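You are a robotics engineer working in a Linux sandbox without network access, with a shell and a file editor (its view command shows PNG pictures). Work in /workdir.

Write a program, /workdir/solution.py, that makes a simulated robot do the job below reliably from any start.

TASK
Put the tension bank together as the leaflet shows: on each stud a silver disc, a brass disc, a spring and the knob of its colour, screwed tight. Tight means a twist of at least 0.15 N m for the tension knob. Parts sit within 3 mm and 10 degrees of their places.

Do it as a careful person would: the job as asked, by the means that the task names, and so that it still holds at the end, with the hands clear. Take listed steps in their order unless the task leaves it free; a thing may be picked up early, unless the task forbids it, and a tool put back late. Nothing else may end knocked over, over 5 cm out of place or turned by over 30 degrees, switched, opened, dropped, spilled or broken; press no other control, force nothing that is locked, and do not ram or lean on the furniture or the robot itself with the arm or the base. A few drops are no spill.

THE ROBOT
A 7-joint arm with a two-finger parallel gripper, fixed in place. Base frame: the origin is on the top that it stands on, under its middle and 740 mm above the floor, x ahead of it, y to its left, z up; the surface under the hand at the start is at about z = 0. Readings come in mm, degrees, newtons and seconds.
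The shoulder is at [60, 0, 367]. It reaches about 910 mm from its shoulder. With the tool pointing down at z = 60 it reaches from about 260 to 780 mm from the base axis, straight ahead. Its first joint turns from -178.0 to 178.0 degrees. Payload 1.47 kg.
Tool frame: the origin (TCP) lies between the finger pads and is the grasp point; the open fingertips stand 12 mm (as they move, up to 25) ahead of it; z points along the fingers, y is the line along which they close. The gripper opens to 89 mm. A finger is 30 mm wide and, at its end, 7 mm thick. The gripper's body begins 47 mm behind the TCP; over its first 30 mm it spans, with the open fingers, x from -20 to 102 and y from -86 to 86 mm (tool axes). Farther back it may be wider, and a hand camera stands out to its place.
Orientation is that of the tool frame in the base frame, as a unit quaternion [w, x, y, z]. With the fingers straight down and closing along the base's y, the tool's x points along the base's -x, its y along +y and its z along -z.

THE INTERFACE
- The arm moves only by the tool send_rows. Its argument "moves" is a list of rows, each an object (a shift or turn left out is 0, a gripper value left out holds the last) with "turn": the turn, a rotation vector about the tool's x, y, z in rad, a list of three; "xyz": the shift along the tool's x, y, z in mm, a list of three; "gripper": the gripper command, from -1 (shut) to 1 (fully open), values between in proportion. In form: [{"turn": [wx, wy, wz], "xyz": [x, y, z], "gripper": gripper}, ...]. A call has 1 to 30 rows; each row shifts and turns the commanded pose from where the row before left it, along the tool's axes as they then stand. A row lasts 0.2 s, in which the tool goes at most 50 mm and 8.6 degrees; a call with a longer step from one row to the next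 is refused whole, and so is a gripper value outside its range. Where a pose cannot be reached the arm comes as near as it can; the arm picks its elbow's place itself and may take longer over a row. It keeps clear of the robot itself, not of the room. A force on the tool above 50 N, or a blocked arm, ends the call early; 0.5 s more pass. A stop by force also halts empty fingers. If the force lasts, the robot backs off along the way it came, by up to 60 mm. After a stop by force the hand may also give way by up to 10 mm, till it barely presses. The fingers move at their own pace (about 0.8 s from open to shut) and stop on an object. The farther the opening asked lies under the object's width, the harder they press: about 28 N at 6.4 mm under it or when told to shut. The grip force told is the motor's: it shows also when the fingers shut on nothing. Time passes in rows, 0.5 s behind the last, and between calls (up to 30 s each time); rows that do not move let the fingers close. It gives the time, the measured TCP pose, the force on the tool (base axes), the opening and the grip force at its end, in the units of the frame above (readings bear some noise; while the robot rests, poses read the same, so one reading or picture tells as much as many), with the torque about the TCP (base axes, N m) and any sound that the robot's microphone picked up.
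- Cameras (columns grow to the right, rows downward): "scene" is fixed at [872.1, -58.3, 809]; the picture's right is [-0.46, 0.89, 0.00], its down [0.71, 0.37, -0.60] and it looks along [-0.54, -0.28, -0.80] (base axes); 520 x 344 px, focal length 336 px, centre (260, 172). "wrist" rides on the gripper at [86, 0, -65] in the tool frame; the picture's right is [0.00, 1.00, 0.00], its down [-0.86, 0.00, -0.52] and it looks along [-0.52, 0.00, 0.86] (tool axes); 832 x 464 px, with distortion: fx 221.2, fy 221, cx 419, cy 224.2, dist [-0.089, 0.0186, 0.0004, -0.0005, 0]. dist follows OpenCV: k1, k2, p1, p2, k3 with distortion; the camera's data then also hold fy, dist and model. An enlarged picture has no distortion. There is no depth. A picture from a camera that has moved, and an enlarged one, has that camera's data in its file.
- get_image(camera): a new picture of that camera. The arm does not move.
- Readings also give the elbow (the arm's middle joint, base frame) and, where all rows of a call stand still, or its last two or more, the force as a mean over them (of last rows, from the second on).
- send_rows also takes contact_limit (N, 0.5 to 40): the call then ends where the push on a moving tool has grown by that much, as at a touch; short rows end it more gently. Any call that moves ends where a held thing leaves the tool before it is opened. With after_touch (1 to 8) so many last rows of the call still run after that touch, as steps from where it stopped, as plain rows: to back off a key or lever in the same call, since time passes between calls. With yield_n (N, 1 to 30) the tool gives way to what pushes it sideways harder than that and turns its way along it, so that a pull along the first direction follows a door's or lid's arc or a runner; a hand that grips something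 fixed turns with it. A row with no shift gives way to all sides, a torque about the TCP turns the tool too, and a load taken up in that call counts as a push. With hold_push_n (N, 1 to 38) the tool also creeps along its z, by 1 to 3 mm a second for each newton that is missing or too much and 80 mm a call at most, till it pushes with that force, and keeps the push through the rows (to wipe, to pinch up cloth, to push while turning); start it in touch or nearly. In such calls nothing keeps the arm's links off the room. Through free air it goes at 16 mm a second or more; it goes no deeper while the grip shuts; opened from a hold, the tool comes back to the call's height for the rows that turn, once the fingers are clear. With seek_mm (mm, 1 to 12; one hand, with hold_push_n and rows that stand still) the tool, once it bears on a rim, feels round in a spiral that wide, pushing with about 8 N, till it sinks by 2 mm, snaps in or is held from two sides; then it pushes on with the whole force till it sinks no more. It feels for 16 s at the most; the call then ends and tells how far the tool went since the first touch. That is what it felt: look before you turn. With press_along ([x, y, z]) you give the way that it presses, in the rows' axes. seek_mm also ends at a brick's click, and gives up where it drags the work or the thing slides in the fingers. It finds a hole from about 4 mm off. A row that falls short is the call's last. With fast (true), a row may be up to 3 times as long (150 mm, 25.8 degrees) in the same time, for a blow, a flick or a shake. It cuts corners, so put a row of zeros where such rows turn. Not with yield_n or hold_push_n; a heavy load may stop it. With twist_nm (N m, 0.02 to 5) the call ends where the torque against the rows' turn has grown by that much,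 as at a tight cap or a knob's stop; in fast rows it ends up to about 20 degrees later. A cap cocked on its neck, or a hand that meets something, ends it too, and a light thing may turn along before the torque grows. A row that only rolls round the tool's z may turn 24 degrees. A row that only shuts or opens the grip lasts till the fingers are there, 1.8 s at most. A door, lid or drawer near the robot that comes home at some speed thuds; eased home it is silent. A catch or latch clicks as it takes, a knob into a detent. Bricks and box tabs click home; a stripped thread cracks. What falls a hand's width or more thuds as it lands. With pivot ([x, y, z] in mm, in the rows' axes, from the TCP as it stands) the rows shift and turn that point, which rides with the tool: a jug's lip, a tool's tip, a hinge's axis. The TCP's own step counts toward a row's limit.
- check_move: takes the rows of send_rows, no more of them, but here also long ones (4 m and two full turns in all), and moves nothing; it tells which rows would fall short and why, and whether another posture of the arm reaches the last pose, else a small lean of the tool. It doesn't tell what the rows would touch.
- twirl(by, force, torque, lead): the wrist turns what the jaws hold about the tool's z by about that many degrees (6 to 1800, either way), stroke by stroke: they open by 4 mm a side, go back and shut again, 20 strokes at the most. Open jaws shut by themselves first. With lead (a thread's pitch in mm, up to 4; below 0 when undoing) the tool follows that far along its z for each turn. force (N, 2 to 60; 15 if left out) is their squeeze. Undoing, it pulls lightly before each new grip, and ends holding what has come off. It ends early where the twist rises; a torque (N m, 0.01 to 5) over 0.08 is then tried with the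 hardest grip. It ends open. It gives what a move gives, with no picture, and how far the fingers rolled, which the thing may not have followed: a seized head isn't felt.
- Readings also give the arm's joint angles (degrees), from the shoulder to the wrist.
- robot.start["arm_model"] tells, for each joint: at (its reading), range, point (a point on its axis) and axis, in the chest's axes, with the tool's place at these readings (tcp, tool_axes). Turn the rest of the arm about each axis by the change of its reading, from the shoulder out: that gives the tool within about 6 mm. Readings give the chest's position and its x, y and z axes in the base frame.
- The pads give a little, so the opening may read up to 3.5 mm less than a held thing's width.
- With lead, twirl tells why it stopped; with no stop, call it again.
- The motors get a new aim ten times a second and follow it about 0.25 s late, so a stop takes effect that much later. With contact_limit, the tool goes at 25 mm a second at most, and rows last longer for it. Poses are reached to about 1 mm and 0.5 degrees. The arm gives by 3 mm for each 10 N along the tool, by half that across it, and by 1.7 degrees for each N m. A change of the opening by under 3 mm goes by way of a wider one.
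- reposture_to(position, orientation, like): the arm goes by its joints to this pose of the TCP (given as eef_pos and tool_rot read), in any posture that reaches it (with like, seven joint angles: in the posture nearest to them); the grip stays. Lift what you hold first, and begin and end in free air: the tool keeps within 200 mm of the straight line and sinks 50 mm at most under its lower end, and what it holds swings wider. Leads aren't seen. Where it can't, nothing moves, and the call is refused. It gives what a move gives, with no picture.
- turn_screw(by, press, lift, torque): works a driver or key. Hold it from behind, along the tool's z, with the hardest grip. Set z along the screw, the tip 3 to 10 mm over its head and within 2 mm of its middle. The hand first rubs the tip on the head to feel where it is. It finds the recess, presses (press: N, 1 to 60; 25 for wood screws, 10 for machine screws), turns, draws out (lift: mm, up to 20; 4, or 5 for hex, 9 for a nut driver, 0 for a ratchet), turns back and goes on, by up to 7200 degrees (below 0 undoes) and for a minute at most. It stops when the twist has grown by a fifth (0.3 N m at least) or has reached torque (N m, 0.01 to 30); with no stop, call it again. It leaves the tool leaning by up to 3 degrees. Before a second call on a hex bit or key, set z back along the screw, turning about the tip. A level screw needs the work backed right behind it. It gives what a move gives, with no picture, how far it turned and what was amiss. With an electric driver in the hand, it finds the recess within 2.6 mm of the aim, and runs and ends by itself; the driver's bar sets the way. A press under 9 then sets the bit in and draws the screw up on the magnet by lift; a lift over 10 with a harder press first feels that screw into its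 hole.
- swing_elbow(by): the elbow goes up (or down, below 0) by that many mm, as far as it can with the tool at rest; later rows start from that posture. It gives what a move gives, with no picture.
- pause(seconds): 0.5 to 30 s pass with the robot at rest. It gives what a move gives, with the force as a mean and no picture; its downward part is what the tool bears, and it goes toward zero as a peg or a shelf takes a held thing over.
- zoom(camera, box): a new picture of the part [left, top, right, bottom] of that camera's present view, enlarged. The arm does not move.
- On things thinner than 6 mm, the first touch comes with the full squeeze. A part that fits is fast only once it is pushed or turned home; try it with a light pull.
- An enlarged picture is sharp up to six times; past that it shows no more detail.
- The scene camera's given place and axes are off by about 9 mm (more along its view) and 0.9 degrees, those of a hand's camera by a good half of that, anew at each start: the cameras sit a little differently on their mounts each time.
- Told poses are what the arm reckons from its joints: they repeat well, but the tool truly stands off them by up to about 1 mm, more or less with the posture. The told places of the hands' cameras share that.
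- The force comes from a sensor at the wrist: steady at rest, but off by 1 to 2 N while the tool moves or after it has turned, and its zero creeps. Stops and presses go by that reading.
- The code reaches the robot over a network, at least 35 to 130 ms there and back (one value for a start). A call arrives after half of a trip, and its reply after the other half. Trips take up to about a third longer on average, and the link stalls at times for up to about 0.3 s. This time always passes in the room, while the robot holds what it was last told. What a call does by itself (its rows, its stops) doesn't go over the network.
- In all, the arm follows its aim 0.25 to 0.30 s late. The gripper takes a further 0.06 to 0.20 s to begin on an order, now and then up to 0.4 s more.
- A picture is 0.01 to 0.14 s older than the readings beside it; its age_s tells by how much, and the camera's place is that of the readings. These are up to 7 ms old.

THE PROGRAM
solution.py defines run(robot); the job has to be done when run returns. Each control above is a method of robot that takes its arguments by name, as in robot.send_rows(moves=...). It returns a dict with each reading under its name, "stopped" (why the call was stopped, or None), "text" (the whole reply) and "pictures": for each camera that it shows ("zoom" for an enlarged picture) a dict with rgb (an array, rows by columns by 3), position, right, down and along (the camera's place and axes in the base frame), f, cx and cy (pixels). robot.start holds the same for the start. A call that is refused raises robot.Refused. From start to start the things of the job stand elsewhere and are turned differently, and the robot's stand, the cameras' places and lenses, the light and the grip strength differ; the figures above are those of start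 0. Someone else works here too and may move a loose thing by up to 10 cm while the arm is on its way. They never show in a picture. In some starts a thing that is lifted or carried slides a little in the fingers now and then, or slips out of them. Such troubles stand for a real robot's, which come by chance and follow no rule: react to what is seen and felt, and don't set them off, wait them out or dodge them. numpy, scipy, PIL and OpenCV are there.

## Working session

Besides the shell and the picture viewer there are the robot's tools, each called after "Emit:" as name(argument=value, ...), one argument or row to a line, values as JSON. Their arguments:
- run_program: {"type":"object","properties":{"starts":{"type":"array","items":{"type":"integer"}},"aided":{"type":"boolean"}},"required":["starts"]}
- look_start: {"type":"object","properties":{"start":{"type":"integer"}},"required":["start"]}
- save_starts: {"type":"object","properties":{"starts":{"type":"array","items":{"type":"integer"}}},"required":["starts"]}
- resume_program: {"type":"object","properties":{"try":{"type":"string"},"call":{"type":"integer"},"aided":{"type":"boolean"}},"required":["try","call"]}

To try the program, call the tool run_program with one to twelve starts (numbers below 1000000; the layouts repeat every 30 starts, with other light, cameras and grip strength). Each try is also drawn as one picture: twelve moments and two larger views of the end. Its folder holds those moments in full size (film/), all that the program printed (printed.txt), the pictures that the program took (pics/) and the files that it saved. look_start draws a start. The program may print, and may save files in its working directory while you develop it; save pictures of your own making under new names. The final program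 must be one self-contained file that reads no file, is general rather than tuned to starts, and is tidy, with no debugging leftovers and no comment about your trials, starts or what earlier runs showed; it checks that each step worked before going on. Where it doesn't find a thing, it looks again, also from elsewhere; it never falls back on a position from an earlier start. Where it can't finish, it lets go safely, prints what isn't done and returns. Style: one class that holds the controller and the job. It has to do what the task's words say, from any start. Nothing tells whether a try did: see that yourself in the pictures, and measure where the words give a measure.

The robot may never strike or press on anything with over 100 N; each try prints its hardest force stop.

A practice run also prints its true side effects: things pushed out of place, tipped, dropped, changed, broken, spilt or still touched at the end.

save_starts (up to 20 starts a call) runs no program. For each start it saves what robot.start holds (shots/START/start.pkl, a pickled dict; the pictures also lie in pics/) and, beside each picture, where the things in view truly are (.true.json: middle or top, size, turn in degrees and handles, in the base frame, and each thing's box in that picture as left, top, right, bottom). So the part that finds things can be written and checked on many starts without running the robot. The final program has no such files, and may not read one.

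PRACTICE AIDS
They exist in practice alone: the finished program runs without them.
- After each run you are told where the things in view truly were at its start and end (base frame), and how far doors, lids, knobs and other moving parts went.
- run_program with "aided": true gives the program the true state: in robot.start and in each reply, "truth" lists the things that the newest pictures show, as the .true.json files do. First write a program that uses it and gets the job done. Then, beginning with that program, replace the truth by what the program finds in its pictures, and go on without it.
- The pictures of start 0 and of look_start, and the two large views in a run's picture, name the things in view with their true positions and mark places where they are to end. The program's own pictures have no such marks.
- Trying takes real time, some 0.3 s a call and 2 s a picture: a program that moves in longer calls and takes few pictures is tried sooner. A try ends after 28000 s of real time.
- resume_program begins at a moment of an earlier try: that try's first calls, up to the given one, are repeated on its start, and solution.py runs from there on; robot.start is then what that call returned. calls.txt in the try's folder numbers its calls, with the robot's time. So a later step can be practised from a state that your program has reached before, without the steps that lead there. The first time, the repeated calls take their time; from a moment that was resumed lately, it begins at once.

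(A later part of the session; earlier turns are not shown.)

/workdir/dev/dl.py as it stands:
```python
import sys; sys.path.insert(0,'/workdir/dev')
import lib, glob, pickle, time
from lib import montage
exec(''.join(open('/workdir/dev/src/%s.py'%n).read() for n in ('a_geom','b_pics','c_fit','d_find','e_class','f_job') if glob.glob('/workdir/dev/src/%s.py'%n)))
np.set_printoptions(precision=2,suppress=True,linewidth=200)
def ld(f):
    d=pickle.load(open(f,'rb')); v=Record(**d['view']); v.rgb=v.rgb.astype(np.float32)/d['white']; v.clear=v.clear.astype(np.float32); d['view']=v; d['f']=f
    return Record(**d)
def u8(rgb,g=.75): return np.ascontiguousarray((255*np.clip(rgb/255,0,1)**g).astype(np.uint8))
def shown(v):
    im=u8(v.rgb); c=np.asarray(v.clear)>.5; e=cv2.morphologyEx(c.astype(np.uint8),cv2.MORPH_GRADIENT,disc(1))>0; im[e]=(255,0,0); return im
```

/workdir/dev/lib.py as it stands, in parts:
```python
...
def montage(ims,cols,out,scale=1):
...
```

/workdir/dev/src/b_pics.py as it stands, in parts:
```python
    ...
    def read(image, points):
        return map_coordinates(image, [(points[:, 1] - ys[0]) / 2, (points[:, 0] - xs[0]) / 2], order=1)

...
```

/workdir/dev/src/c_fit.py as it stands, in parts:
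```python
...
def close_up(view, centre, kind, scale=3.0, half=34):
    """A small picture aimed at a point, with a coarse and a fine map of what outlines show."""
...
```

View /workdir/dev/m.png

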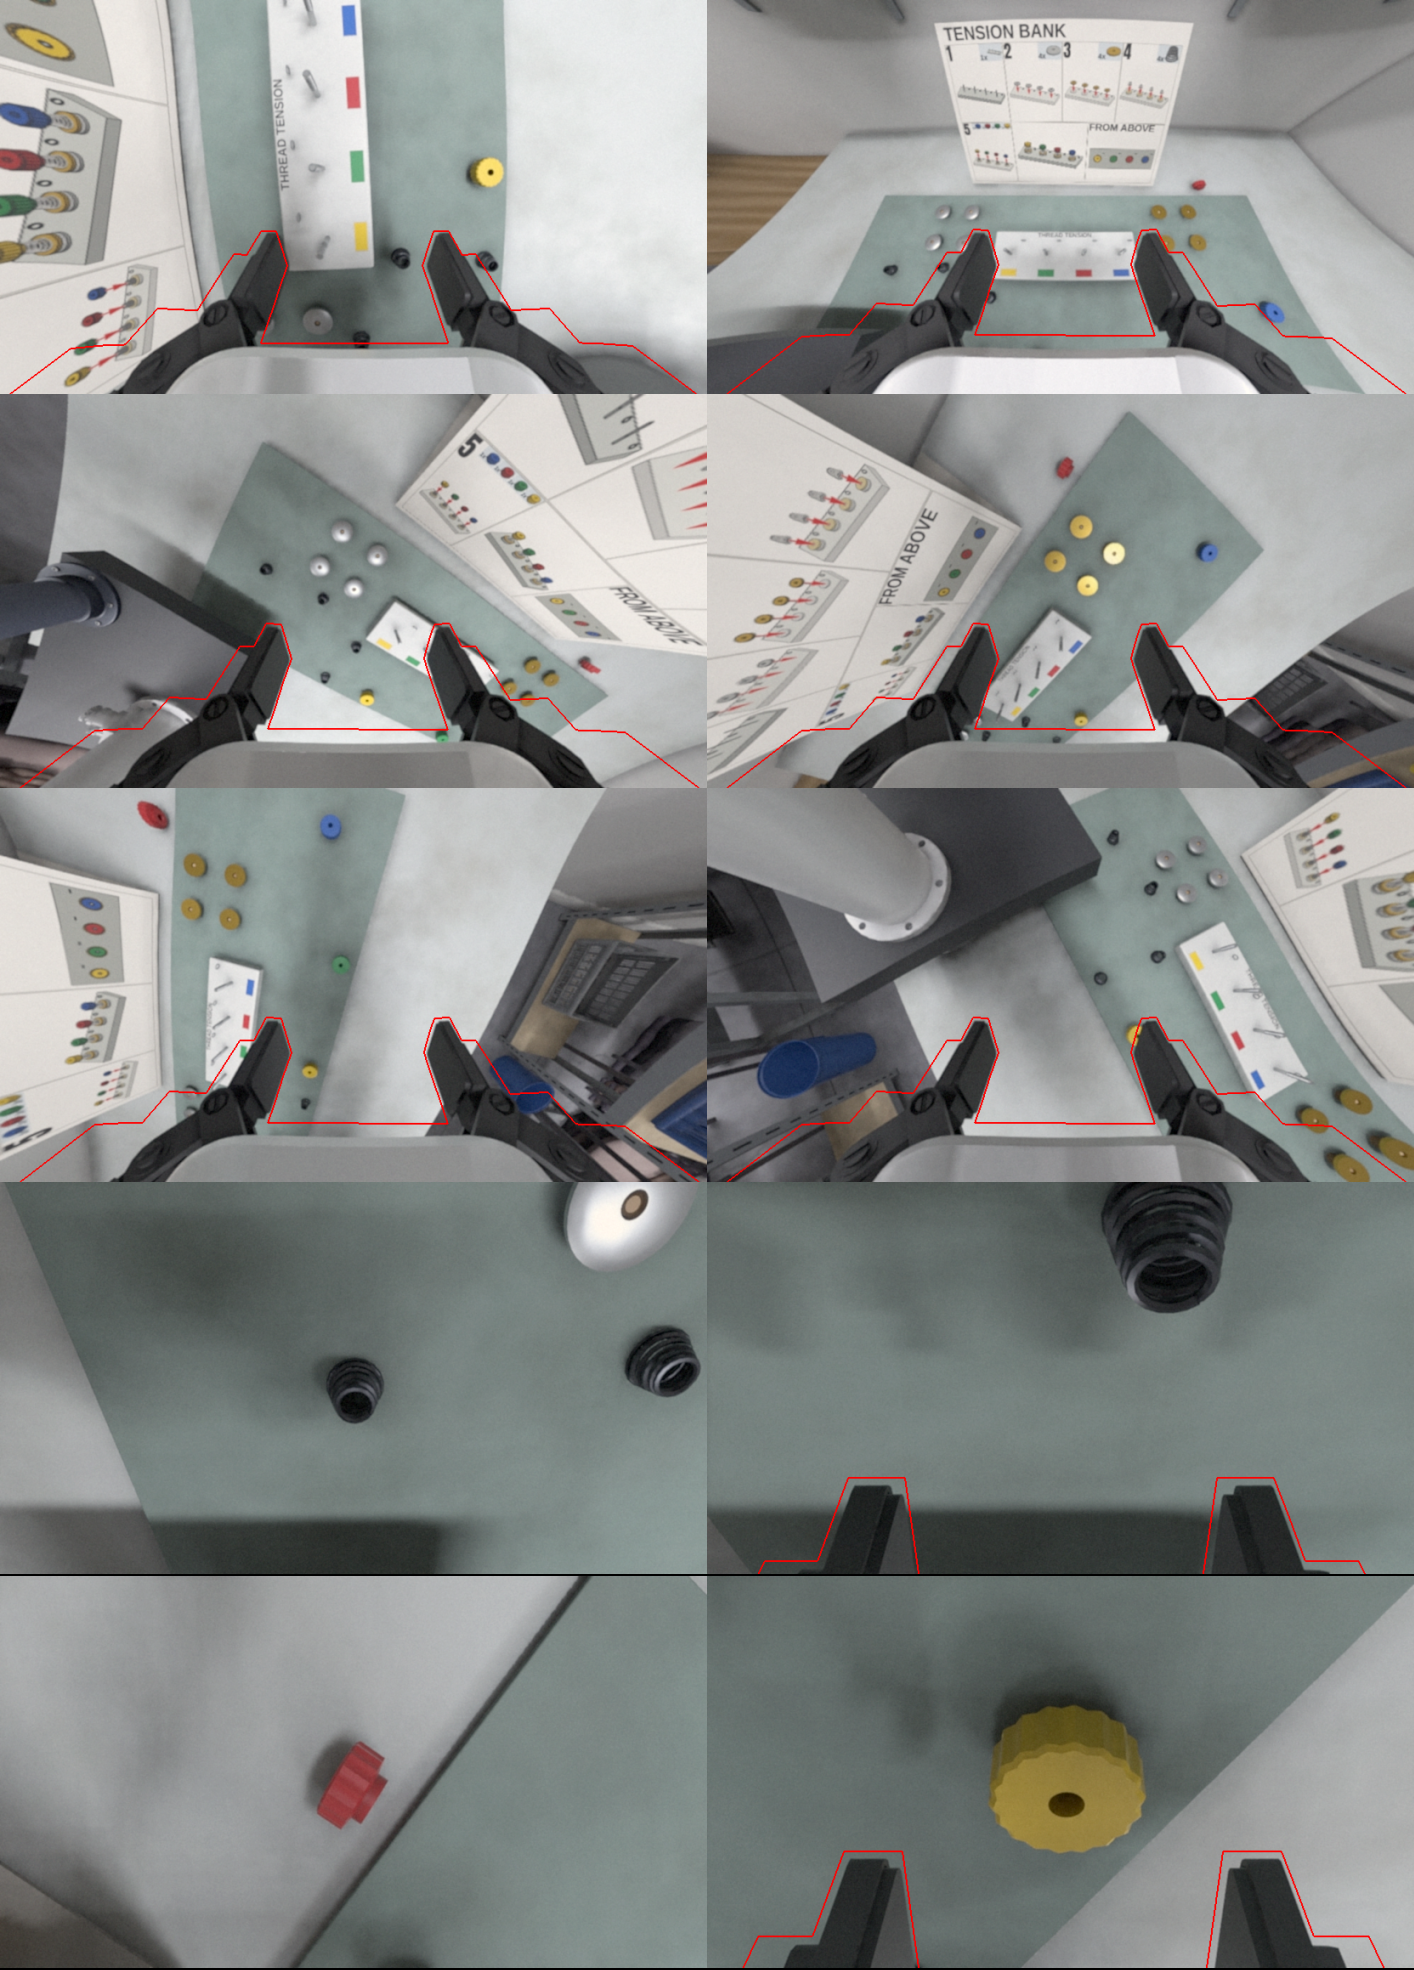

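Emit:
run_program(
  starts=[32,35,39,44,48,53,55,56],
  aided=true,
)

```text
start 32: the program ran to its end; ended at 132 s after 125 calls; force stops 0; side effects: none; picture: runs/012_start32/film.png
truly, at the start (base frame, mm): lower tension disc middle [403.0, 191.0, 19.0], turned -45.0 degrees; upper tension disc middle [679.0, -85.0, 19.0], turned -45.0 degrees; cone spring middle [223.0, -42.0, 8.0], turned 153.0 degrees; lower tension disc middle [357.0, 237.0, 19.0], turned -45.0 degrees; upper tension disc middle [725.0, -131.0, 19.0], turned -45.0 degrees; cone spring middle [409.0, 284.0, 8.0], turned -95.0 degrees; lower tension disc middle [357.0, 145.0, 19.0], turned -45.0 degrees; upper tension disc middle [633.0, -131.0, 19.0], turned -45.0 degrees; cone spring middle [432.0, -117.0, 16.0], turned -17.0 degrees; lower tension disc middle [311.0, 191.0, 19.0], turned -45.0 degrees; upper tension disc middle [679.0, -177.0, 19.0], turned -45.0 degrees; cone spring middle [218.0, 160.0, 16.0], turned 103.0 degrees; tension knob middle [653.0, -287.0, 16.0], turned 59.0 degrees; tension knob middle [634.0, -29.0, 16.0], turned 119.0 degrees; tension knob middle [450.0, -238.0, 16.0], turned 140.0 degrees; tension knob middle [583.0, -327.0, 16.0], turned 25.0 degrees
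truly, at the end (base frame, mm): upper tension disc middle [679.0, -85.0, 19.0], turned -45.0 degrees; cone spring middle [223.0, -42.0, 8.0], turned 153.0 degrees; lower tension disc middle [357.0, 237.0, 19.0], turned -45.0 degrees; upper tension disc middle [725.0, -131.0, 19.0], turned -45.0 degrees; cone spring middle [409.0, 284.0, 8.0], turned -95.0 degrees; upper tension disc middle [633.0, -131.0, 19.0], turned -45.0 degrees; cone spring middle [432.0, -117.0, 16.0], turned -17.0 degrees; lower tension disc middle [311.0, 191.0, 19.0], turned -45.0 degrees; upper tension disc middle [679.0, -177.0, 19.0], turned -45.0 degrees; tension knob middle [653.0, -287.0, 16.0], turned 59.0 degrees; tension knob middle [634.0, -29.0, 16.0], turned 119.0 degrees; tension knob middle [450.0, -238.0, 16.0], turned 140.0 degrees; tension knob middle [583.0, -327.0, 16.0], turned 25.0 degrees; tension bank board middle [460.0, -28.0, 10.0], turned -45.0 degrees; tension bank middle [481.0, -7.0, 38.0], turned -45.0 degrees

start 35: the program ran to its end; ended at 114 s after 121 calls; force stops 0; side effects: none; picture: runs/012_start35/film.png
truly, at the start (base frame, mm): lower tension disc middle [150.0, 420.0, 19.0], turned 0.0 degrees; upper tension disc middle [540.0, 420.0, 19.0], turned 0.0 degrees; cone spring middle [107.0, 270.0, 16.0], turned -54.0 degrees; lower tension disc middle [85.0, 420.0, 19.0], turned 0.0 degrees; upper tension disc middle [605.0, 420.0, 19.0], turned 0.0 degrees; cone spring middle [28.0, 444.0, 16.0], turned -8.0 degrees; lower tension disc middle [150.0, 355.0, 19.0], turned 0.0 degrees; upper tension disc middle [540.0, 355.0, 19.0], turned 0.0 degrees; cone spring middle [409.0, 136.0, 12.0], turned -61.0 degrees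; lower tension disc middle [85.0, 355.0, 19.0], turned 0.0 degrees; upper tension disc middle [605.0, 355.0, 19.0], turned 0.0 degrees; cone spring middle [288.0, 449.0, 16.0], turned -17.0 degrees; tension knob middle [326.0, 205.0, 16.0], turned 138.0 degrees; tension knob middle [553.0, 274.0, 16.0], turned 135.0 degrees; tension knob middle [704.0, 225.0, 16.0], turned -49.0 degrees; tension knob middle [690.0, 461.0, 16.0], turned 140.0 degrees
truly, at the end (base frame, mm): lower tension disc middle [150.0, 420.0, 19.0], turned 0.0 degrees; upper tension disc middle [540.0, 420.0, 19.0], turned 0.0 degrees; cone spring middle [107.0, 270.0, 16.0], turned -54.0 degrees; lower tension disc middle [85.0, 420.0, 19.0], turned 0.0 degrees; upper tension disc middle [605.0, 420.0, 19.0], turned 0.0 degrees; cone spring middle [28.0, 444.0, 16.0], turned -8.0 degrees; lower tension disc middle [150.0, 355.0, 19.0], turned 0.0 degrees; upper tension disc middle [540.0, 355.0, 19.0], turned 0.0 degrees; cone spring middle [409.0, 136.0, 12.0], turned -61.0 degrees; lower tension disc middle [85.0, 355.0, 19.0], turned 0.0 degrees; upper tension disc middle [605.0, 355.0, 19.0], turned 0.0 degrees; cone spring middle [288.0, 449.0, 16.0], turned -17.0 degrees; tension knob middle [326.0, 205.0, 16.0], turned 138.0 degrees; tension knob middle [553.0, 274.0, 16.0], turned 135.0 degrees; tension knob middle [704.0, 225.0, 16.0], turned -49.0 degrees; tension knob middle [690.0, 461.0, 16.0], turned 140.0 degrees

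start 39: the program ran to its end; ended at 124 s after 122 calls; force stops 0; side effects: none; picture: runs/012_start39/film.png
truly, at the start (base frame, mm): lower tension disc middle [200.0, 420.0, 19.0], turned 0.0 degrees; upper tension disc middle [590.0, 420.0, 19.0], turned 0.0 degrees; cone spring middle [279.0, 243.0, 16.0], turned -82.0 degrees; lower tension disc middle [135.0, 420.0, 19.0], turned 0.0 degrees; upper tension disc middle [655.0, 420.0, 19.0], turned 0.0 degrees; lower tension disc middle [200.0, 355.0, 19.0], turned 0.0 degrees; upper tension disc middle [590.0, 355.0, 19.0], turned 0.0 degrees; cone spring middle [59.0, 301.0, 16.0], turned -169.0 degrees; lower tension disc middle [135.0, 355.0, 19.0], turned 0.0 degrees; upper tension disc middle [655.0, 355.0, 19.0], turned 0.0 degrees; cone spring middle [269.0, 126.0, 8.0], turned 79.0 degrees; tension knob middle [462.0, 157.0, 16.0], turned 119.0 degrees; tension knob middle [390.0, 248.0, 16.0], turned -151.0 degrees; tension knob middle [732.0, 451.0, 16.0], turned 97.0 degrees; tension knob middle [349.0, 173.0, 16.0], turned -50.0 degrees; tension bank board middle [395.0, 305.0, 10.0], turned 0.0 degrees
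truly, at the end (base frame, mm): lower tension disc middle [200.0, 420.0, 19.0], turned 0.0 degrees; upper tension disc middle [590.0, 420.0, 19.0], turned 0.0 degrees; cone spring middle [279.0, 243.0, 16.0], turned -82.0 degrees; lower tension disc middle [135.0, 420.0, 19.0], turned 0.0 degrees; upper tension disc middle [655.0, 420.0, 19.0], turned 0.0 degrees; cone spring middle [76.0, 474.0, 12.0], turned -162.0 degrees; lower tension disc middle [200.0, 355.0, 19.0], turned 0.0 degrees; upper tension disc middle [590.0, 355.0, 19.0], turned 0.0 degrees; cone spring middle [8.0, 243.0, 16.0], turned -115.0 degrees; lower tension disc middle [135.0, 355.0, 19.0], turned 0.0 degrees; cone spring middle [269.0, 126.0, 8.0], turned 79.0 degrees; tension knob middle [462.0, 157.0, 16.0], turned 119.0 degrees; tension knob middle [390.0, 248.0, 16.0], turned -151.0 degrees; tension knob middle [732.0, 451.0, 16.0], turned 97.0 degrees; tension knob middle [349.0, 173.0, 16.0], turned -50.0 degrees; tension bank board middle [395.0, 305.0, 10.0], turned 0.0 degrees

start 44: the program ran to its end; ended at 119 s after 124 calls; force stops 0; side effects: none; picture: runs/012_start44/film.png
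truly, at the start (base frame, mm): lower tension disc middle [474.0, 120.0, 19.0], turned -45.0 degrees; upper tension disc middle [750.0, -156.0, 19.0], turned -45.0 degrees; cone spring middle [622.0, -43.0, 16.0], turned -102.0 degrees; lower tension disc middle [428.0, 166.0, 19.0], turned -45.0 degrees; upper tension disc middle [795.0, -202.0, 19.0], turned -45.0 degrees; cone spring middle [263.0, -48.0, 16.0], turned 44.0 degrees; lower tension disc middle [428.0, 74.0, 19.0], turned -45.0 degrees; upper tension disc middle [704.0, -202.0, 19.0], turned -45.0 degrees; cone spring middle [435.0, -255.0, 8.0], turned -80.0 degrees; lower tension disc middle [382.0, 120.0, 19.0], turned -45.0 degrees; upper tension disc middle [750.0, -247.0, 19.0], turned -45.0 degrees; cone spring middle [358.0, 48.0, 16.0], turned -43.0 degrees; tension knob middle [850.0, -171.0, 8.0], turned 137.0 degrees; tension knob middle [613.0, -435.0, 8.0], turned 175.0 degrees; tension knob middle [585.0, -240.0, 16.0], turned -88.0 degrees; tension knob middle [341.0, -103.0, 16.0], turned 91.0 degrees
truly, at the end (base frame, mm): lower tension disc middle [474.0, 120.0, 19.0], turned -45.0 degrees; upper tension disc middle [750.0, -156.0, 19.0], turned -45.0 degrees; cone spring middle [622.0, -43.0, 16.0], turned -102.0 degrees; lower tension disc middle [428.0, 166.0, 19.0], turned -45.0 degrees; upper tension disc middle [795.0, -202.0, 19.0], turned -45.0 degrees; cone spring middle [263.0, -48.0, 16.0], turned 44.0 degrees; lower tension disc middle [428.0, 74.0, 19.0], turned -45.0 degrees; upper tension disc middle [704.0, -202.0, 19.0], turned -45.0 degrees; cone spring middle [435.0, -255.0, 8.0], turned -80.0 degrees; lower tension disc middle [382.0, 120.0, 19.0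], turned -45.0 degrees; upper tension disc middle [750.0, -247.0, 19.0], turned -45.0 degrees; cone spring middle [358.0, 48.0, 16.0], turned -43.0 degrees; tension knob middle [850.0, -171.0, 8.0], turned 137.0 degrees; tension knob middle [613.0, -435.0, 8.0], turned 175.0 degrees; tension knob middle [585.0, -240.0, 16.0], turned -88.0 degrees; tension knob middle [341.0, -103.0, 16.0], turned 91.0 degrees

start 48: the program ran to its end; ended at 119 s after 124 calls; force stops 0; side effects: none; picture: runs/012_start48/film.png
truly, at the start (base frame, mm): lower tension disc middle [686.0, 92.0, 19.0], turned -135.0 degrees; upper tension disc middle [410.0, -184.0, 19.0], turned -135.0 degrees; cone spring middle [660.0, 36.0, 16.0], turned -45.0 degrees; lower tension disc middle [732.0, 138.0, 19.0], turned -135.0 degrees; upper tension disc middle [364.0, -230.0, 19.0], turned -135.0 degrees; cone spring middle [850.0, 79.0, 8.0], turned -109.0 degrees; lower tension disc middle [640.0, 138.0, 19.0], turned -135.0 degrees; upper tension disc middle [364.0, -138.0, 19.0], turned -135.0 degrees; cone spring middle [365.0, 98.0, 16.0], turned 90.0 degrees; lower tension disc middle [686.0, 184.0, 19.0], turned -135.0 degrees; upper tension disc middle [318.0, -184.0, 19.0], turned -135.0 degrees; cone spring middle [418.0, 227.0, 12.0], turned -37.0 degrees; tension knob middle [413.0, 69.0, 16.0], turned -51.0 degrees; tension knob middle [433.0, 177.0, 16.0], turned 111.0 degrees; tension knob middle [329.0, -313.0, 16.0], turned 23.0 degrees; tension knob middle [532.0, -89.0, 16.0], turned 95.0 degrees
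truly, at the end (base frame, mm): lower tension disc middle [686.0, 92.0, 19.0], turned -135.0 degrees; upper tension disc middle [410.0, -184.0, 19.0], turned -135.0 degrees; cone spring middle [660.0, 36.0, 16.0], turned -45.0 degrees; lower tension disc middle [732.0, 138.0, 19.0], turned -135.0 degrees; upper tension disc middle [364.0, -230.0, 19.0], turned -135.0 degrees; cone spring middle [850.0, 79.0, 8.0], turned -109.0 degrees; lower tension disc middle [640.0, 138.0, 19.0], turned -135.0 degrees; upper tension disc middle [364.0, -138.0, 19.0], turned -135.0 degrees; cone spring middle [352.0, 25.0, 16.0], turned 64.0 degrees; lower tension disc middle [686.0, 184.0, 19.0], turned -135.0 degrees; upper tension disc middle [318.0, -184.0, 19.0], turned -135.0 degrees; cone spring middle [418.0, 227.0, 12.0], turned -37.0 degrees; tension knob middle [413.0, 69.0, 16.0], turned -51.0 degrees; tension knob middle [433.0, 177.0, 16.0], turned 111.0 degrees; tension knob middle [329.0, -313.0, 16.0], turned 23.0 degrees; tension knob middle [532.0, -89.0, 16.0], turned 95.0 degrees

start 53: the program ran to its end; ended at 143 s after 116 calls; force stops 0; side effects: none; picture: runs/012_start53/film.png
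truly, at the start (base frame, mm): lower tension disc middle [438.0, 156.0, 19.0], turned -45.0 degrees; upper tension disc middle [714.0, -120.0, 19.0], turned -45.0 degrees; cone spring middle [191.0, -8.0, 8.0], turned 133.0 degrees; lower tension disc middle [392.0, 202.0, 19.0], turned -45.0 degrees; upper tension disc middle [760.0, -166.0, 19.0], turned -45.0 degrees; cone spring middle [249.0, -59.0, 12.0], turned -158.0 degrees; lower tension disc middle [392.0, 110.0, 19.0], turned -45.0 degrees; upper tension disc middle [668.0, -166.0, 19.0], turned -45.0 degrees; cone spring middle [513.0, 105.0, 16.0], turned 64.0 degrees; lower tension disc middle [346.0, 156.0, 19.0], turned -45.0 degrees; upper tension disc middle [714.0, -212.0, 19.0], turned -45.0 degrees; cone spring middle [433.0, 250.0, 8.0], turned 154.0 degrees; tension knob middle [564.0, 40.0, 16.0], turned -55.0 degrees; tension knob middle [319.0, -88.0, 16.0], turned -98.0 degrees; tension knob middle [631.0, -44.0, 16.0], turned 83.0 degrees; tension knob middle [730.0, -337.0, 16.0], turned -69.0 degrees
truly, at the end (base frame, mm): lower tension disc middle [438.0, 156.0, 19.0], turned -45.0 degrees; upper tension disc middle [714.0, -120.0, 19.0], turned -45.0 degrees; cone spring middle [191.0, -8.0, 8.0], turned 133.0 degrees; lower tension disc middle [392.0, 202.0, 19.0], turned -45.0 degrees; upper tension disc middle [760.0, -166.0, 19.0], turned -45.0 degrees; cone spring middle [249.0, -59.0, 12.0], turned -158.0 degrees; lower tension disc middle [392.0, 110.0, 19.0], turned -45.0 degrees; upper tension disc middle [668.0, -166.0, 19.0], turned -45.0 degrees; cone spring middle [513.0, 105.0, 16.0], turned 64.0 degrees; lower tension disc middle [346.0, 156.0, 19.0], turned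 -45.0 degrees; upper tension disc middle [714.0, -212.0, 19.0], turned -45.0 degrees; cone spring middle [433.0, 250.0, 8.0], turned 154.0 degrees; tension knob middle [564.0, 40.0, 16.0], turned -55.0 degrees; tension knob middle [319.0, -88.0, 16.0], turned -98.0 degrees; tension knob middle [631.0, -44.0, 16.0], turned 83.0 degrees; tension knob middle [730.0, -337.0, 16.0], turned -69.0 degrees

start 55: the program ran to its end; ended at 119 s after 124 calls; force stops 0; side effects: none; picture: runs/012_start55/film.png
truly, at the start (base frame, mm): lower tension disc middle [200.0, 420.0, 19.0], turned 0.0 degrees; upper tension disc middle [590.0, 420.0, 19.0], turned 0.0 degrees; cone spring middle [265.0, 193.0, 16.0], turned 100.0 degrees; lower tension disc middle [135.0, 420.0, 19.0], turned 0.0 degrees; upper tension disc middle [655.0, 420.0, 19.0], turned 0.0 degrees; cone spring middle [36.0, 357.0, 16.0], turned -88.0 degrees; lower tension disc middle [200.0, 355.0, 19.0], turned 0.0 degrees; upper tension disc middle [590.0, 355.0, 19.0], turned 0.0 degrees; cone spring middle [392.0, 148.0, 16.0], turned -136.0 degrees; lower tension disc middle [135.0, 355.0, 19.0], turned 0.0 degrees; upper tension disc middle [655.0, 355.0, 19.0], turned 0.0 degrees; cone spring middle [77.0, 268.0, 16.0], turned -7.0 degrees; tension knob middle [718.0, 304.0, 16.0], turned 122.0 degrees; tension knob middle [321.0, 230.0, 16.0], turned 8.0 degrees; tension knob middle [593.0, 135.0, 11.0], turned 111.0 degrees; tension knob middle [490.0, 208.0, 16.0], turned 81.0 degrees
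truly, at the end (base frame, mm): lower tension disc middle [200.0, 420.0, 19.0], turned 0.0 degrees; upper tension disc middle [590.0, 420.0, 19.0], turned 0.0 degrees; cone spring middle [265.0, 193.0, 16.0], turned 100.0 degrees; lower tension disc middle [135.0, 420.0, 19.0], turned 0.0 degrees; upper tension disc middle [655.0, 420.0, 19.0], turned 0.0 degrees; cone spring middle [36.0, 357.0, 16.0], turned -88.0 degrees; lower tension disc middle [200.0, 355.0, 19.0], turned 0.0 degrees; upper tension disc middle [590.0, 355.0, 19.0], turned 0.0 degrees; cone spring middle [392.0, 148.0, 16.0], turned -136.0 degrees; lower tension disc middle [135.0, 355.0, 19.0], turned 0.0 degrees; upper tension disc middle [655.0, 355.0, 19.0], turned 0.0 degrees; tension knob middle [718.0, 304.0, 16.0], turned 122.0 degrees; tension knob middle [321.0, 230.0, 16.0], turned 8.0 degrees; tension knob middle [593.0, 135.0, 11.0], turned 111.0 degrees; tension knob middle [490.0, 208.0, 16.0], turned 81.0 degrees; tension bank board middle [395.0, 305.0, 10.0], turned 0.0 degrees

start 56: the program ran to its end; ended at 122 s after 124 calls; force stops 0; side effects: none; picture: runs/012_start56/film.png
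truly, at the start (base frame, mm): lower tension disc middle [420.0, 550.0, 19.0], turned -90.0 degrees; upper tension disc middle [420.0, 160.0, 19.0], turned -90.0 degrees; cone spring middle [146.0, 250.0, 16.0], turned 38.0 degrees; lower tension disc middle [420.0, 615.0, 19.0], turned -90.0 degrees; upper tension disc middle [420.0, 95.0, 19.0], turned -90.0 degrees; cone spring middle [256.0, 292.0, 16.0], turned 134.0 degrees; lower tension disc middle [355.0, 550.0, 19.0], turned -90.0 degrees; upper tension disc middle [355.0, 160.0, 19.0], turned -90.0 degrees; cone spring middle [154.0, 393.0, 16.0], turned 29.0 degrees; lower tension disc middle [355.0, 615.0, 19.0], turned -90.0 degrees; upper tension disc middle [355.0, 95.0, 19.0], turned -90.0 degrees; cone spring middle [207.0, 337.0, 16.0], turned 151.0 degrees; tension knob middle [577.0, 109.0, 8.0], turned 72.0 degrees; tension knob middle [261.0, 445.0, 16.0], turned -72.0 degrees; tension knob middle [351.0, 18.0, 16.0], turned -102.0 degrees; tension knob middle [445.0, 218.0, 16.0], turned 164.0 degrees
truly, at the end (base frame, mm): lower tension disc middle [420.0, 550.0, 19.0], turned -90.0 degrees; upper tension disc middle [420.0, 160.0, 19.0], turned -90.0 degrees; cone spring middle [146.0, 250.0, 16.0], turned 38.0 degrees; lower tension disc middle [420.0, 615.0, 19.0], turned -90.0 degrees; upper tension disc middle [420.0, 95.0, 19.0], turned -90.0 degrees; cone spring middle [256.0, 292.0, 16.0], turned 134.0 degrees; lower tension disc middle [355.0, 550.0, 19.0], turned -90.0 degrees; upper tension disc middle [355.0, 160.0, 19.0], turned -90.0 degrees; cone spring middle [154.0, 393.0, 16.0], turned 29.0 degrees; lower tension disc middle [355.0, 615.0, 19.0], turned -90.0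 degrees; upper tension disc middle [355.0, 95.0, 19.0], turned -90.0 degrees; cone spring middle [207.0, 337.0, 16.0], turned 151.0 degrees; tension knob middle [577.0, 109.0, 8.0], turned 72.0 degrees; tension knob middle [261.0, 445.0, 16.0], turned -72.0 degrees; tension knob middle [351.0, 18.0, 16.0], turned -102.0 degrees; tension knob middle [445.0, 218.0, 16.0], turned 164.0 degrees
```

```bash
cd /workdir; for d in $(ls -d runs/* | tail -8); do echo $d; grep -v "^pic" $d/log.txt | cut -c1-250 | sort | uniq -c; done
```

```text
runs/012_start32
      1 bank [481.45  -6.53   0.  ] -45.099954094076494 cam [ 84.57   0.95 -61.8 ] misfit 0.05903955765608991 white [0.96 1.02 1.02]
      2 no B
runs/012_start35
      1 bank [345.68 335.25   0.  ] -0.5847162142222946 cam [ 78.9    0.78 -53.08] misfit 0.1308712563640313 white [1.01 1.02 0.97]
      3 no B
runs/012_start39
      1 bank [395.5  335.37   0.  ] -0.20586062206483927 cam [ 86.7    1.03 -67.04] misfit 0.11022080638034026 white [1.06 1.01 0.92]
      3 no B
runs/012_start44
      1 CHECK would fall short: row 17, 18 (row 17: joint 1 at its end (1 is at the shoulder); short by 21.0 mm and 1.0 degrees; another posture of the arm reaches the last pose)
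      1 CHECK would fall short: row 18, 19 (row 18: joint 1 at its end (1 is at the shoulder); short by 22.0 mm and 0.0 degrees; another posture of the arm reaches the last pose)
      1 CHECK would fall short: row 2, 3, 4, 5 (row 2: joint 1 at its end (1 is at the shoulder); short by 16.0 mm and 1.0 degrees; another posture of the arm reaches the last pose)
      1 bank [553.08 -77.68  -0.  ] -45.35573789544407 cam [ 84.05  -4.81 -58.59] misfit 0.11196676144137455 white [1.02 0.99 0.99]
      3 no B
runs/012_start48
      1 bank [487.57  13.41   0.  ] -135.86811796748987 cam [ 85.04   2.2  -61.91] misfit 0.10371999516976516 white [0.98 1.02 0.99]
      2 no B
runs/012_start53
      1 bank [516.59 -42.19   0.  ] -44.64867708718671 cam [ 91.42  -0.25 -67.1 ] misfit 0.06954225113093726 white [1.01 1.02 0.97]
      6 no B
runs/012_start55
      1 bank [395.2  335.45   0.  ] -0.011098889996823019 cam [ 91.09  -2.11 -62.81] misfit 0.09262220812018995 white [1.03 1.01 0.96]
      2 no B
runs/012_start56
      1 CHECK would fall short: row 11 (row 11: the arm is stretched; short by 6.0 mm and 2.0 degrees; another posture of the arm reaches the last pose)
      1 CHECK would fall short: row 16 (row 16: the arm is stretched; short by 15.0 mm and 2.0 degrees; another posture of the arm reaches the last pose)
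      1 CHECK would fall short: row 17, 18, 19, 20 (row 17: the arm would meet the robot's body; short by 5.0 mm and 0.0 degrees; no clear posture reaches the last pose from here)
      1 bank [335.46 354.46   0.  ] -90.27164726926709 cam [ 80.32  -1.94 -64.74] misfit 0.14126066131200332 white [1.06 1.02 0.92]
      3 no B
```

```bash
cd /workdir; for s in 44 53; do grep -E "^pic|CHECK" runs/012_start$s/log.txt | sed 's/tension //; s/  */ /g; s/\. / /g' | cut -c1-100; done
```

```text
pic 1 cal [481 -93 215 -12 5.] [-21 -0 8 139 0 36 -0.] 5.9
pic 2 cal [499 -98 189 -12 0.] [-21 9 8 132 -2 40 1.] 7.4
pic 3 cal [ 561 -43 121 -112 10.] [ 5 27 -7 118 -10 39 119.] 11.6
pic 4 cal [487 -31 100 -57 25.] [ 18 18 -19 142 -65 17 120.] 14.7
pic 5 cal [ 514 -101 140 -12 -15.] [-23 26 11 114 -6 55 4.] 17.8
pic 6 cal [ 462 -154 100 33 25.] [-78 27 50 146 21 5 -87.] 21.0
pic 7 cal [ 534 -172 121 88 10.] [ -57 33 35 117 -15 40 -101.] 24.1
pic 8 cal [ 491 -135 111 33 0.] [-38 21 19 133 -15 28 -39.] 27.1
pic 9 leaf [ 518 -119 272 45 60.] [ -89 8 54 135 71 56 -133.] 30.2
pic 10 scan [431 99 231 69 15.] [ -65 -38 70 145 60 60 -104.] 32.9
pic 11 scan [500 -47 231 -5 15.] [-92 -48 82 140 68 53 -47.] 36.4
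pic 12 scan [ 726 -164 231 -13 15.] [-150 -62 110 81 66 64 -32.] 39.0
pic 13 scan [ 538 -333 231 -34 15.] [-151 -54 101 110 68 58 -41.] 41.5
pic 14 scan [ 393 -182 242 -28 5.] [-108 -53 73 143 58 67 -44.] 43.9
pic 15 scan [ 246 -171 190 84 35.] [-122 -10 62 148 29 71 -164.] 49.0
pic 16 A lower disc [420 99 127 16 5.] [-77 -43 99 147 71 45 -50.] 53.2
pic 17 B lower disc [474 120 76 16 0.] [-97 -52 116 130 71 49 -47.] 56.5
pic 18 A upper disc [ 693 -148 127 -13 5.] [-152 -68 116 82 66 66 -32.] 60.0
pic 19 B upper disc [ 750 -156 76 -13 0.] [-172 -83 120 45 63 75 -18.] 62.7
pic 20 A cone spring [565 -43 124 -4 5.] [-121 -56 110 120 70 55 -45.] 65.6
pic 21 B cone spring [622 -43 73 -4 0.] [-134 -66 118 100 68 61 -38.] 68.3
pic 22 A lower disc [378 138 127 24 5.] [-62 -41 96 152 71 43 -51.] 71.5
pic 23 B lower disc [428 166 76 24 0.] [-85 -49 115 136 72 46 -49.] 74.2
pic 24 A upper disc [ 738 -191 127 -15 5.] [-166 -75 117 60 64 71 -24.] 78.3
pic 25 A cone spring [266 -54 138 -13 -25.] [-95 -51 88 155 50 73 -42.] 82.9
pic 26 B cone spring [272 -50 70 -13 -30.] [-112 -53 110 148 56 69 -43.] 85.4
pic 27 A cone spring [ 385 -227 116 -34 5.] [-132 -52 102 142 77 51 -53.] 88.3
pic 28 B cone spring [ 435 -255 65 -34 0.] [-149 -60 115 125 76 54 -48.] 91.3
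pic 29 A cone spring [342 41 137 9 -15.] [-78 -49 91 149 54 66 -42.] 94.4
pic 30 B cone spring [364 49 72 9 -20.] [-96 -54 111 139 59 64 -43.] 97.0
pic 31 A knob [ 776 -160 104 -12 15.] [-161 -78 118 64 73 58 -29.] 101.1
pic 32 A knob [ 565 -403 116 -38 5.] [-176 -72 113 83 71 67 -34.] 105.2
CHECK would fall short: row 2, 3, 4, 5 (row 2: joint 1 at its end (1 is at the shoulder); short by 1
CHECK would fall short: row 17, 18 (row 17: joint 1 at its end (1 is at the shoulder); short by 21.0
CHECK would fall short: row 18, 19 (row 18: joint 1 at its end (1 is at the shoulder); short by 22.0
pic 33 A knob [ 531 -221 124 -25 5.] [-141 -61 108 116 73 60 -45.] 108.8
pic 34 B knob [ 585 -240 73 -25 0.] [-155 -70 115 96 71 64 -38.] 111.5
pic 35 A knob [ 323 -102 137 -20 -15.] [-107 -54 90 149 58 70 -45.] 114.7
pic 36 B knob [ 347 -105 72 -20 -20.] [-123 -58 108 139 62 68 -45.] 117.2
pic 1 cal [488 -18 215 -84 5.] [ -7 2 7 136 -8 43 89.] 10.3
pic 2 cal [460 -56 189 -8 0.] [-11 1 3 142 -0 38 0.] 13.7
pic 3 cal [ 517 2 121 -108 10.] [ 10 21 -6 128 -12 35 122.] 17.8
pic 4 cal [443 9 100 -53 25.] [ 20 13 -16 149 -73 19 128.] 20.8
pic 5 cal [476 -59 140 -8 -15.] [-11 19 3 124 -1 52 1.] 23.9
pic 6 cal [ 427 -115 100 37 25.] [ -50 14 30 149 70 15 -126.] 26.9
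pic 7 cal [ 500 -127 121 92 10.] [ -37 22 17 128 5 35 -117.] 30.0
pic 8 cal [455 -94 111 37 0.] [-17 14 4 142 -2 24 -49.] 33.0
pic 9 leaf [482 -78 262 45 60.] [ -38 -2 4 145 78 60 -137.] 36.1
pic 10 scan [417 125 221 91 15.] [ -19 -11 32 147 31 43 -101.] 39.1
pic 11 scan [462 11 221 -17 15.] [-36 -14 41 153 9 24 14.] 44.0
pic 12 scan [ 687 -123 221 -11 15.] [-39 34 33 99 -28 39 18.] 46.4
pic 13 scan [ 502 -291 221 -33 15.] [-63 12 29 128 -13 27 9.] 48.8
pic 14 scan [ 389 -159 238 -26 -5.] [-64 -11 38 141 9 53 -7.] 50.9
pic 15 scan [ 232 -141 179 95 35.] [-162 26 104 154 -6 64 -140.] 58.8
pic 16 A lower disc [379 131 118 22 5.] [-39 5 58 158 -17 14 12.] 65.3
pic 17 B lower disc [438 156 76 22 0.] [-21 27 38 139 -41 25 30.] 68.9
pic 18 A upper disc [ 651 -109 118 -10 5.] [-36 42 29 100 -30 40 19.] 72.3
pic 19 B upper disc [ 714 -120 76 -10 0.] [-27 61 26 71 -28 54 14.] 75.2
pic 20 A cone spring [198 116 108 -93 35.] [ -6 5 62 161 -27 52 174.] 83.6
pic 21 A lower disc [338 169 118 31 5.] [-57 -6 94 162 23 14 -17.] 94.0
pic 22 B lower disc [392 202 76 31 0.] [-99 -27 137 142 48 25 -35.] 97.0
pic 23 A upper disc [ 698 -151 118 -13 5.] [-160 -60 132 81 51 56 -26.] 101.0
pic 24 A cone spring [ 286 -130 98 118 15.] [-146 -7 115 159 26 34 -172.] 107.3
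pic 25 A cone spring [451 90 115 13 5.] [-118 -17 136 146 33 20 -24.] 112.8
pic 26 B cone spring [513 105 73 13 0.] [-129 -34 145 127 40 30 -28.] 115.7
pic 27 A cone spring [380 214 107 34 5.] [-103 -14 142 150 30 16 -22.] 118.3
pic 28 A knob [500 35 115 5 5.] [-128 -24 137 137 38 25 -27.] 121.8
pic 29 B knob [564 40 73 5 0.] [-139 -40 144 117 41 36 -28.] 124.7
pic 30 A knob [ 345 -12 102 -109 15.] [-80 -41 102 158 53 36 81.] 129.8
pic 31 A knob [567 -39 115 -4 5.] [-145 -32 141 122 38 32 -27.] 135.1
pic 32 B knob [631 -44 73 -4 0.] [-152 -50 143 100 41 44 -26.] 138.0
pic 33 A knob [ 673 -309 115 -27 5.] [-175 -70 124 69 58 64 -25.] 141.0
```

```bash
cd /workdir; python3 -c "
exec(open('dev/dl.py').read())
ims=[]
for r in sorted(glob.glob('runs/012_*')):
    for f in sorted(glob.glob(r+'/v*.pkl')):
        d=ld(f)
        if d.tag.startswith('A'):
            p=close_up(d.view,d.centre,'silver',2.0,28); ims.append(u8(p.rgb,.7))
print(len(ims))
montage(ims,12,'dev/m.png',1.1)
"
```

```text
96
```

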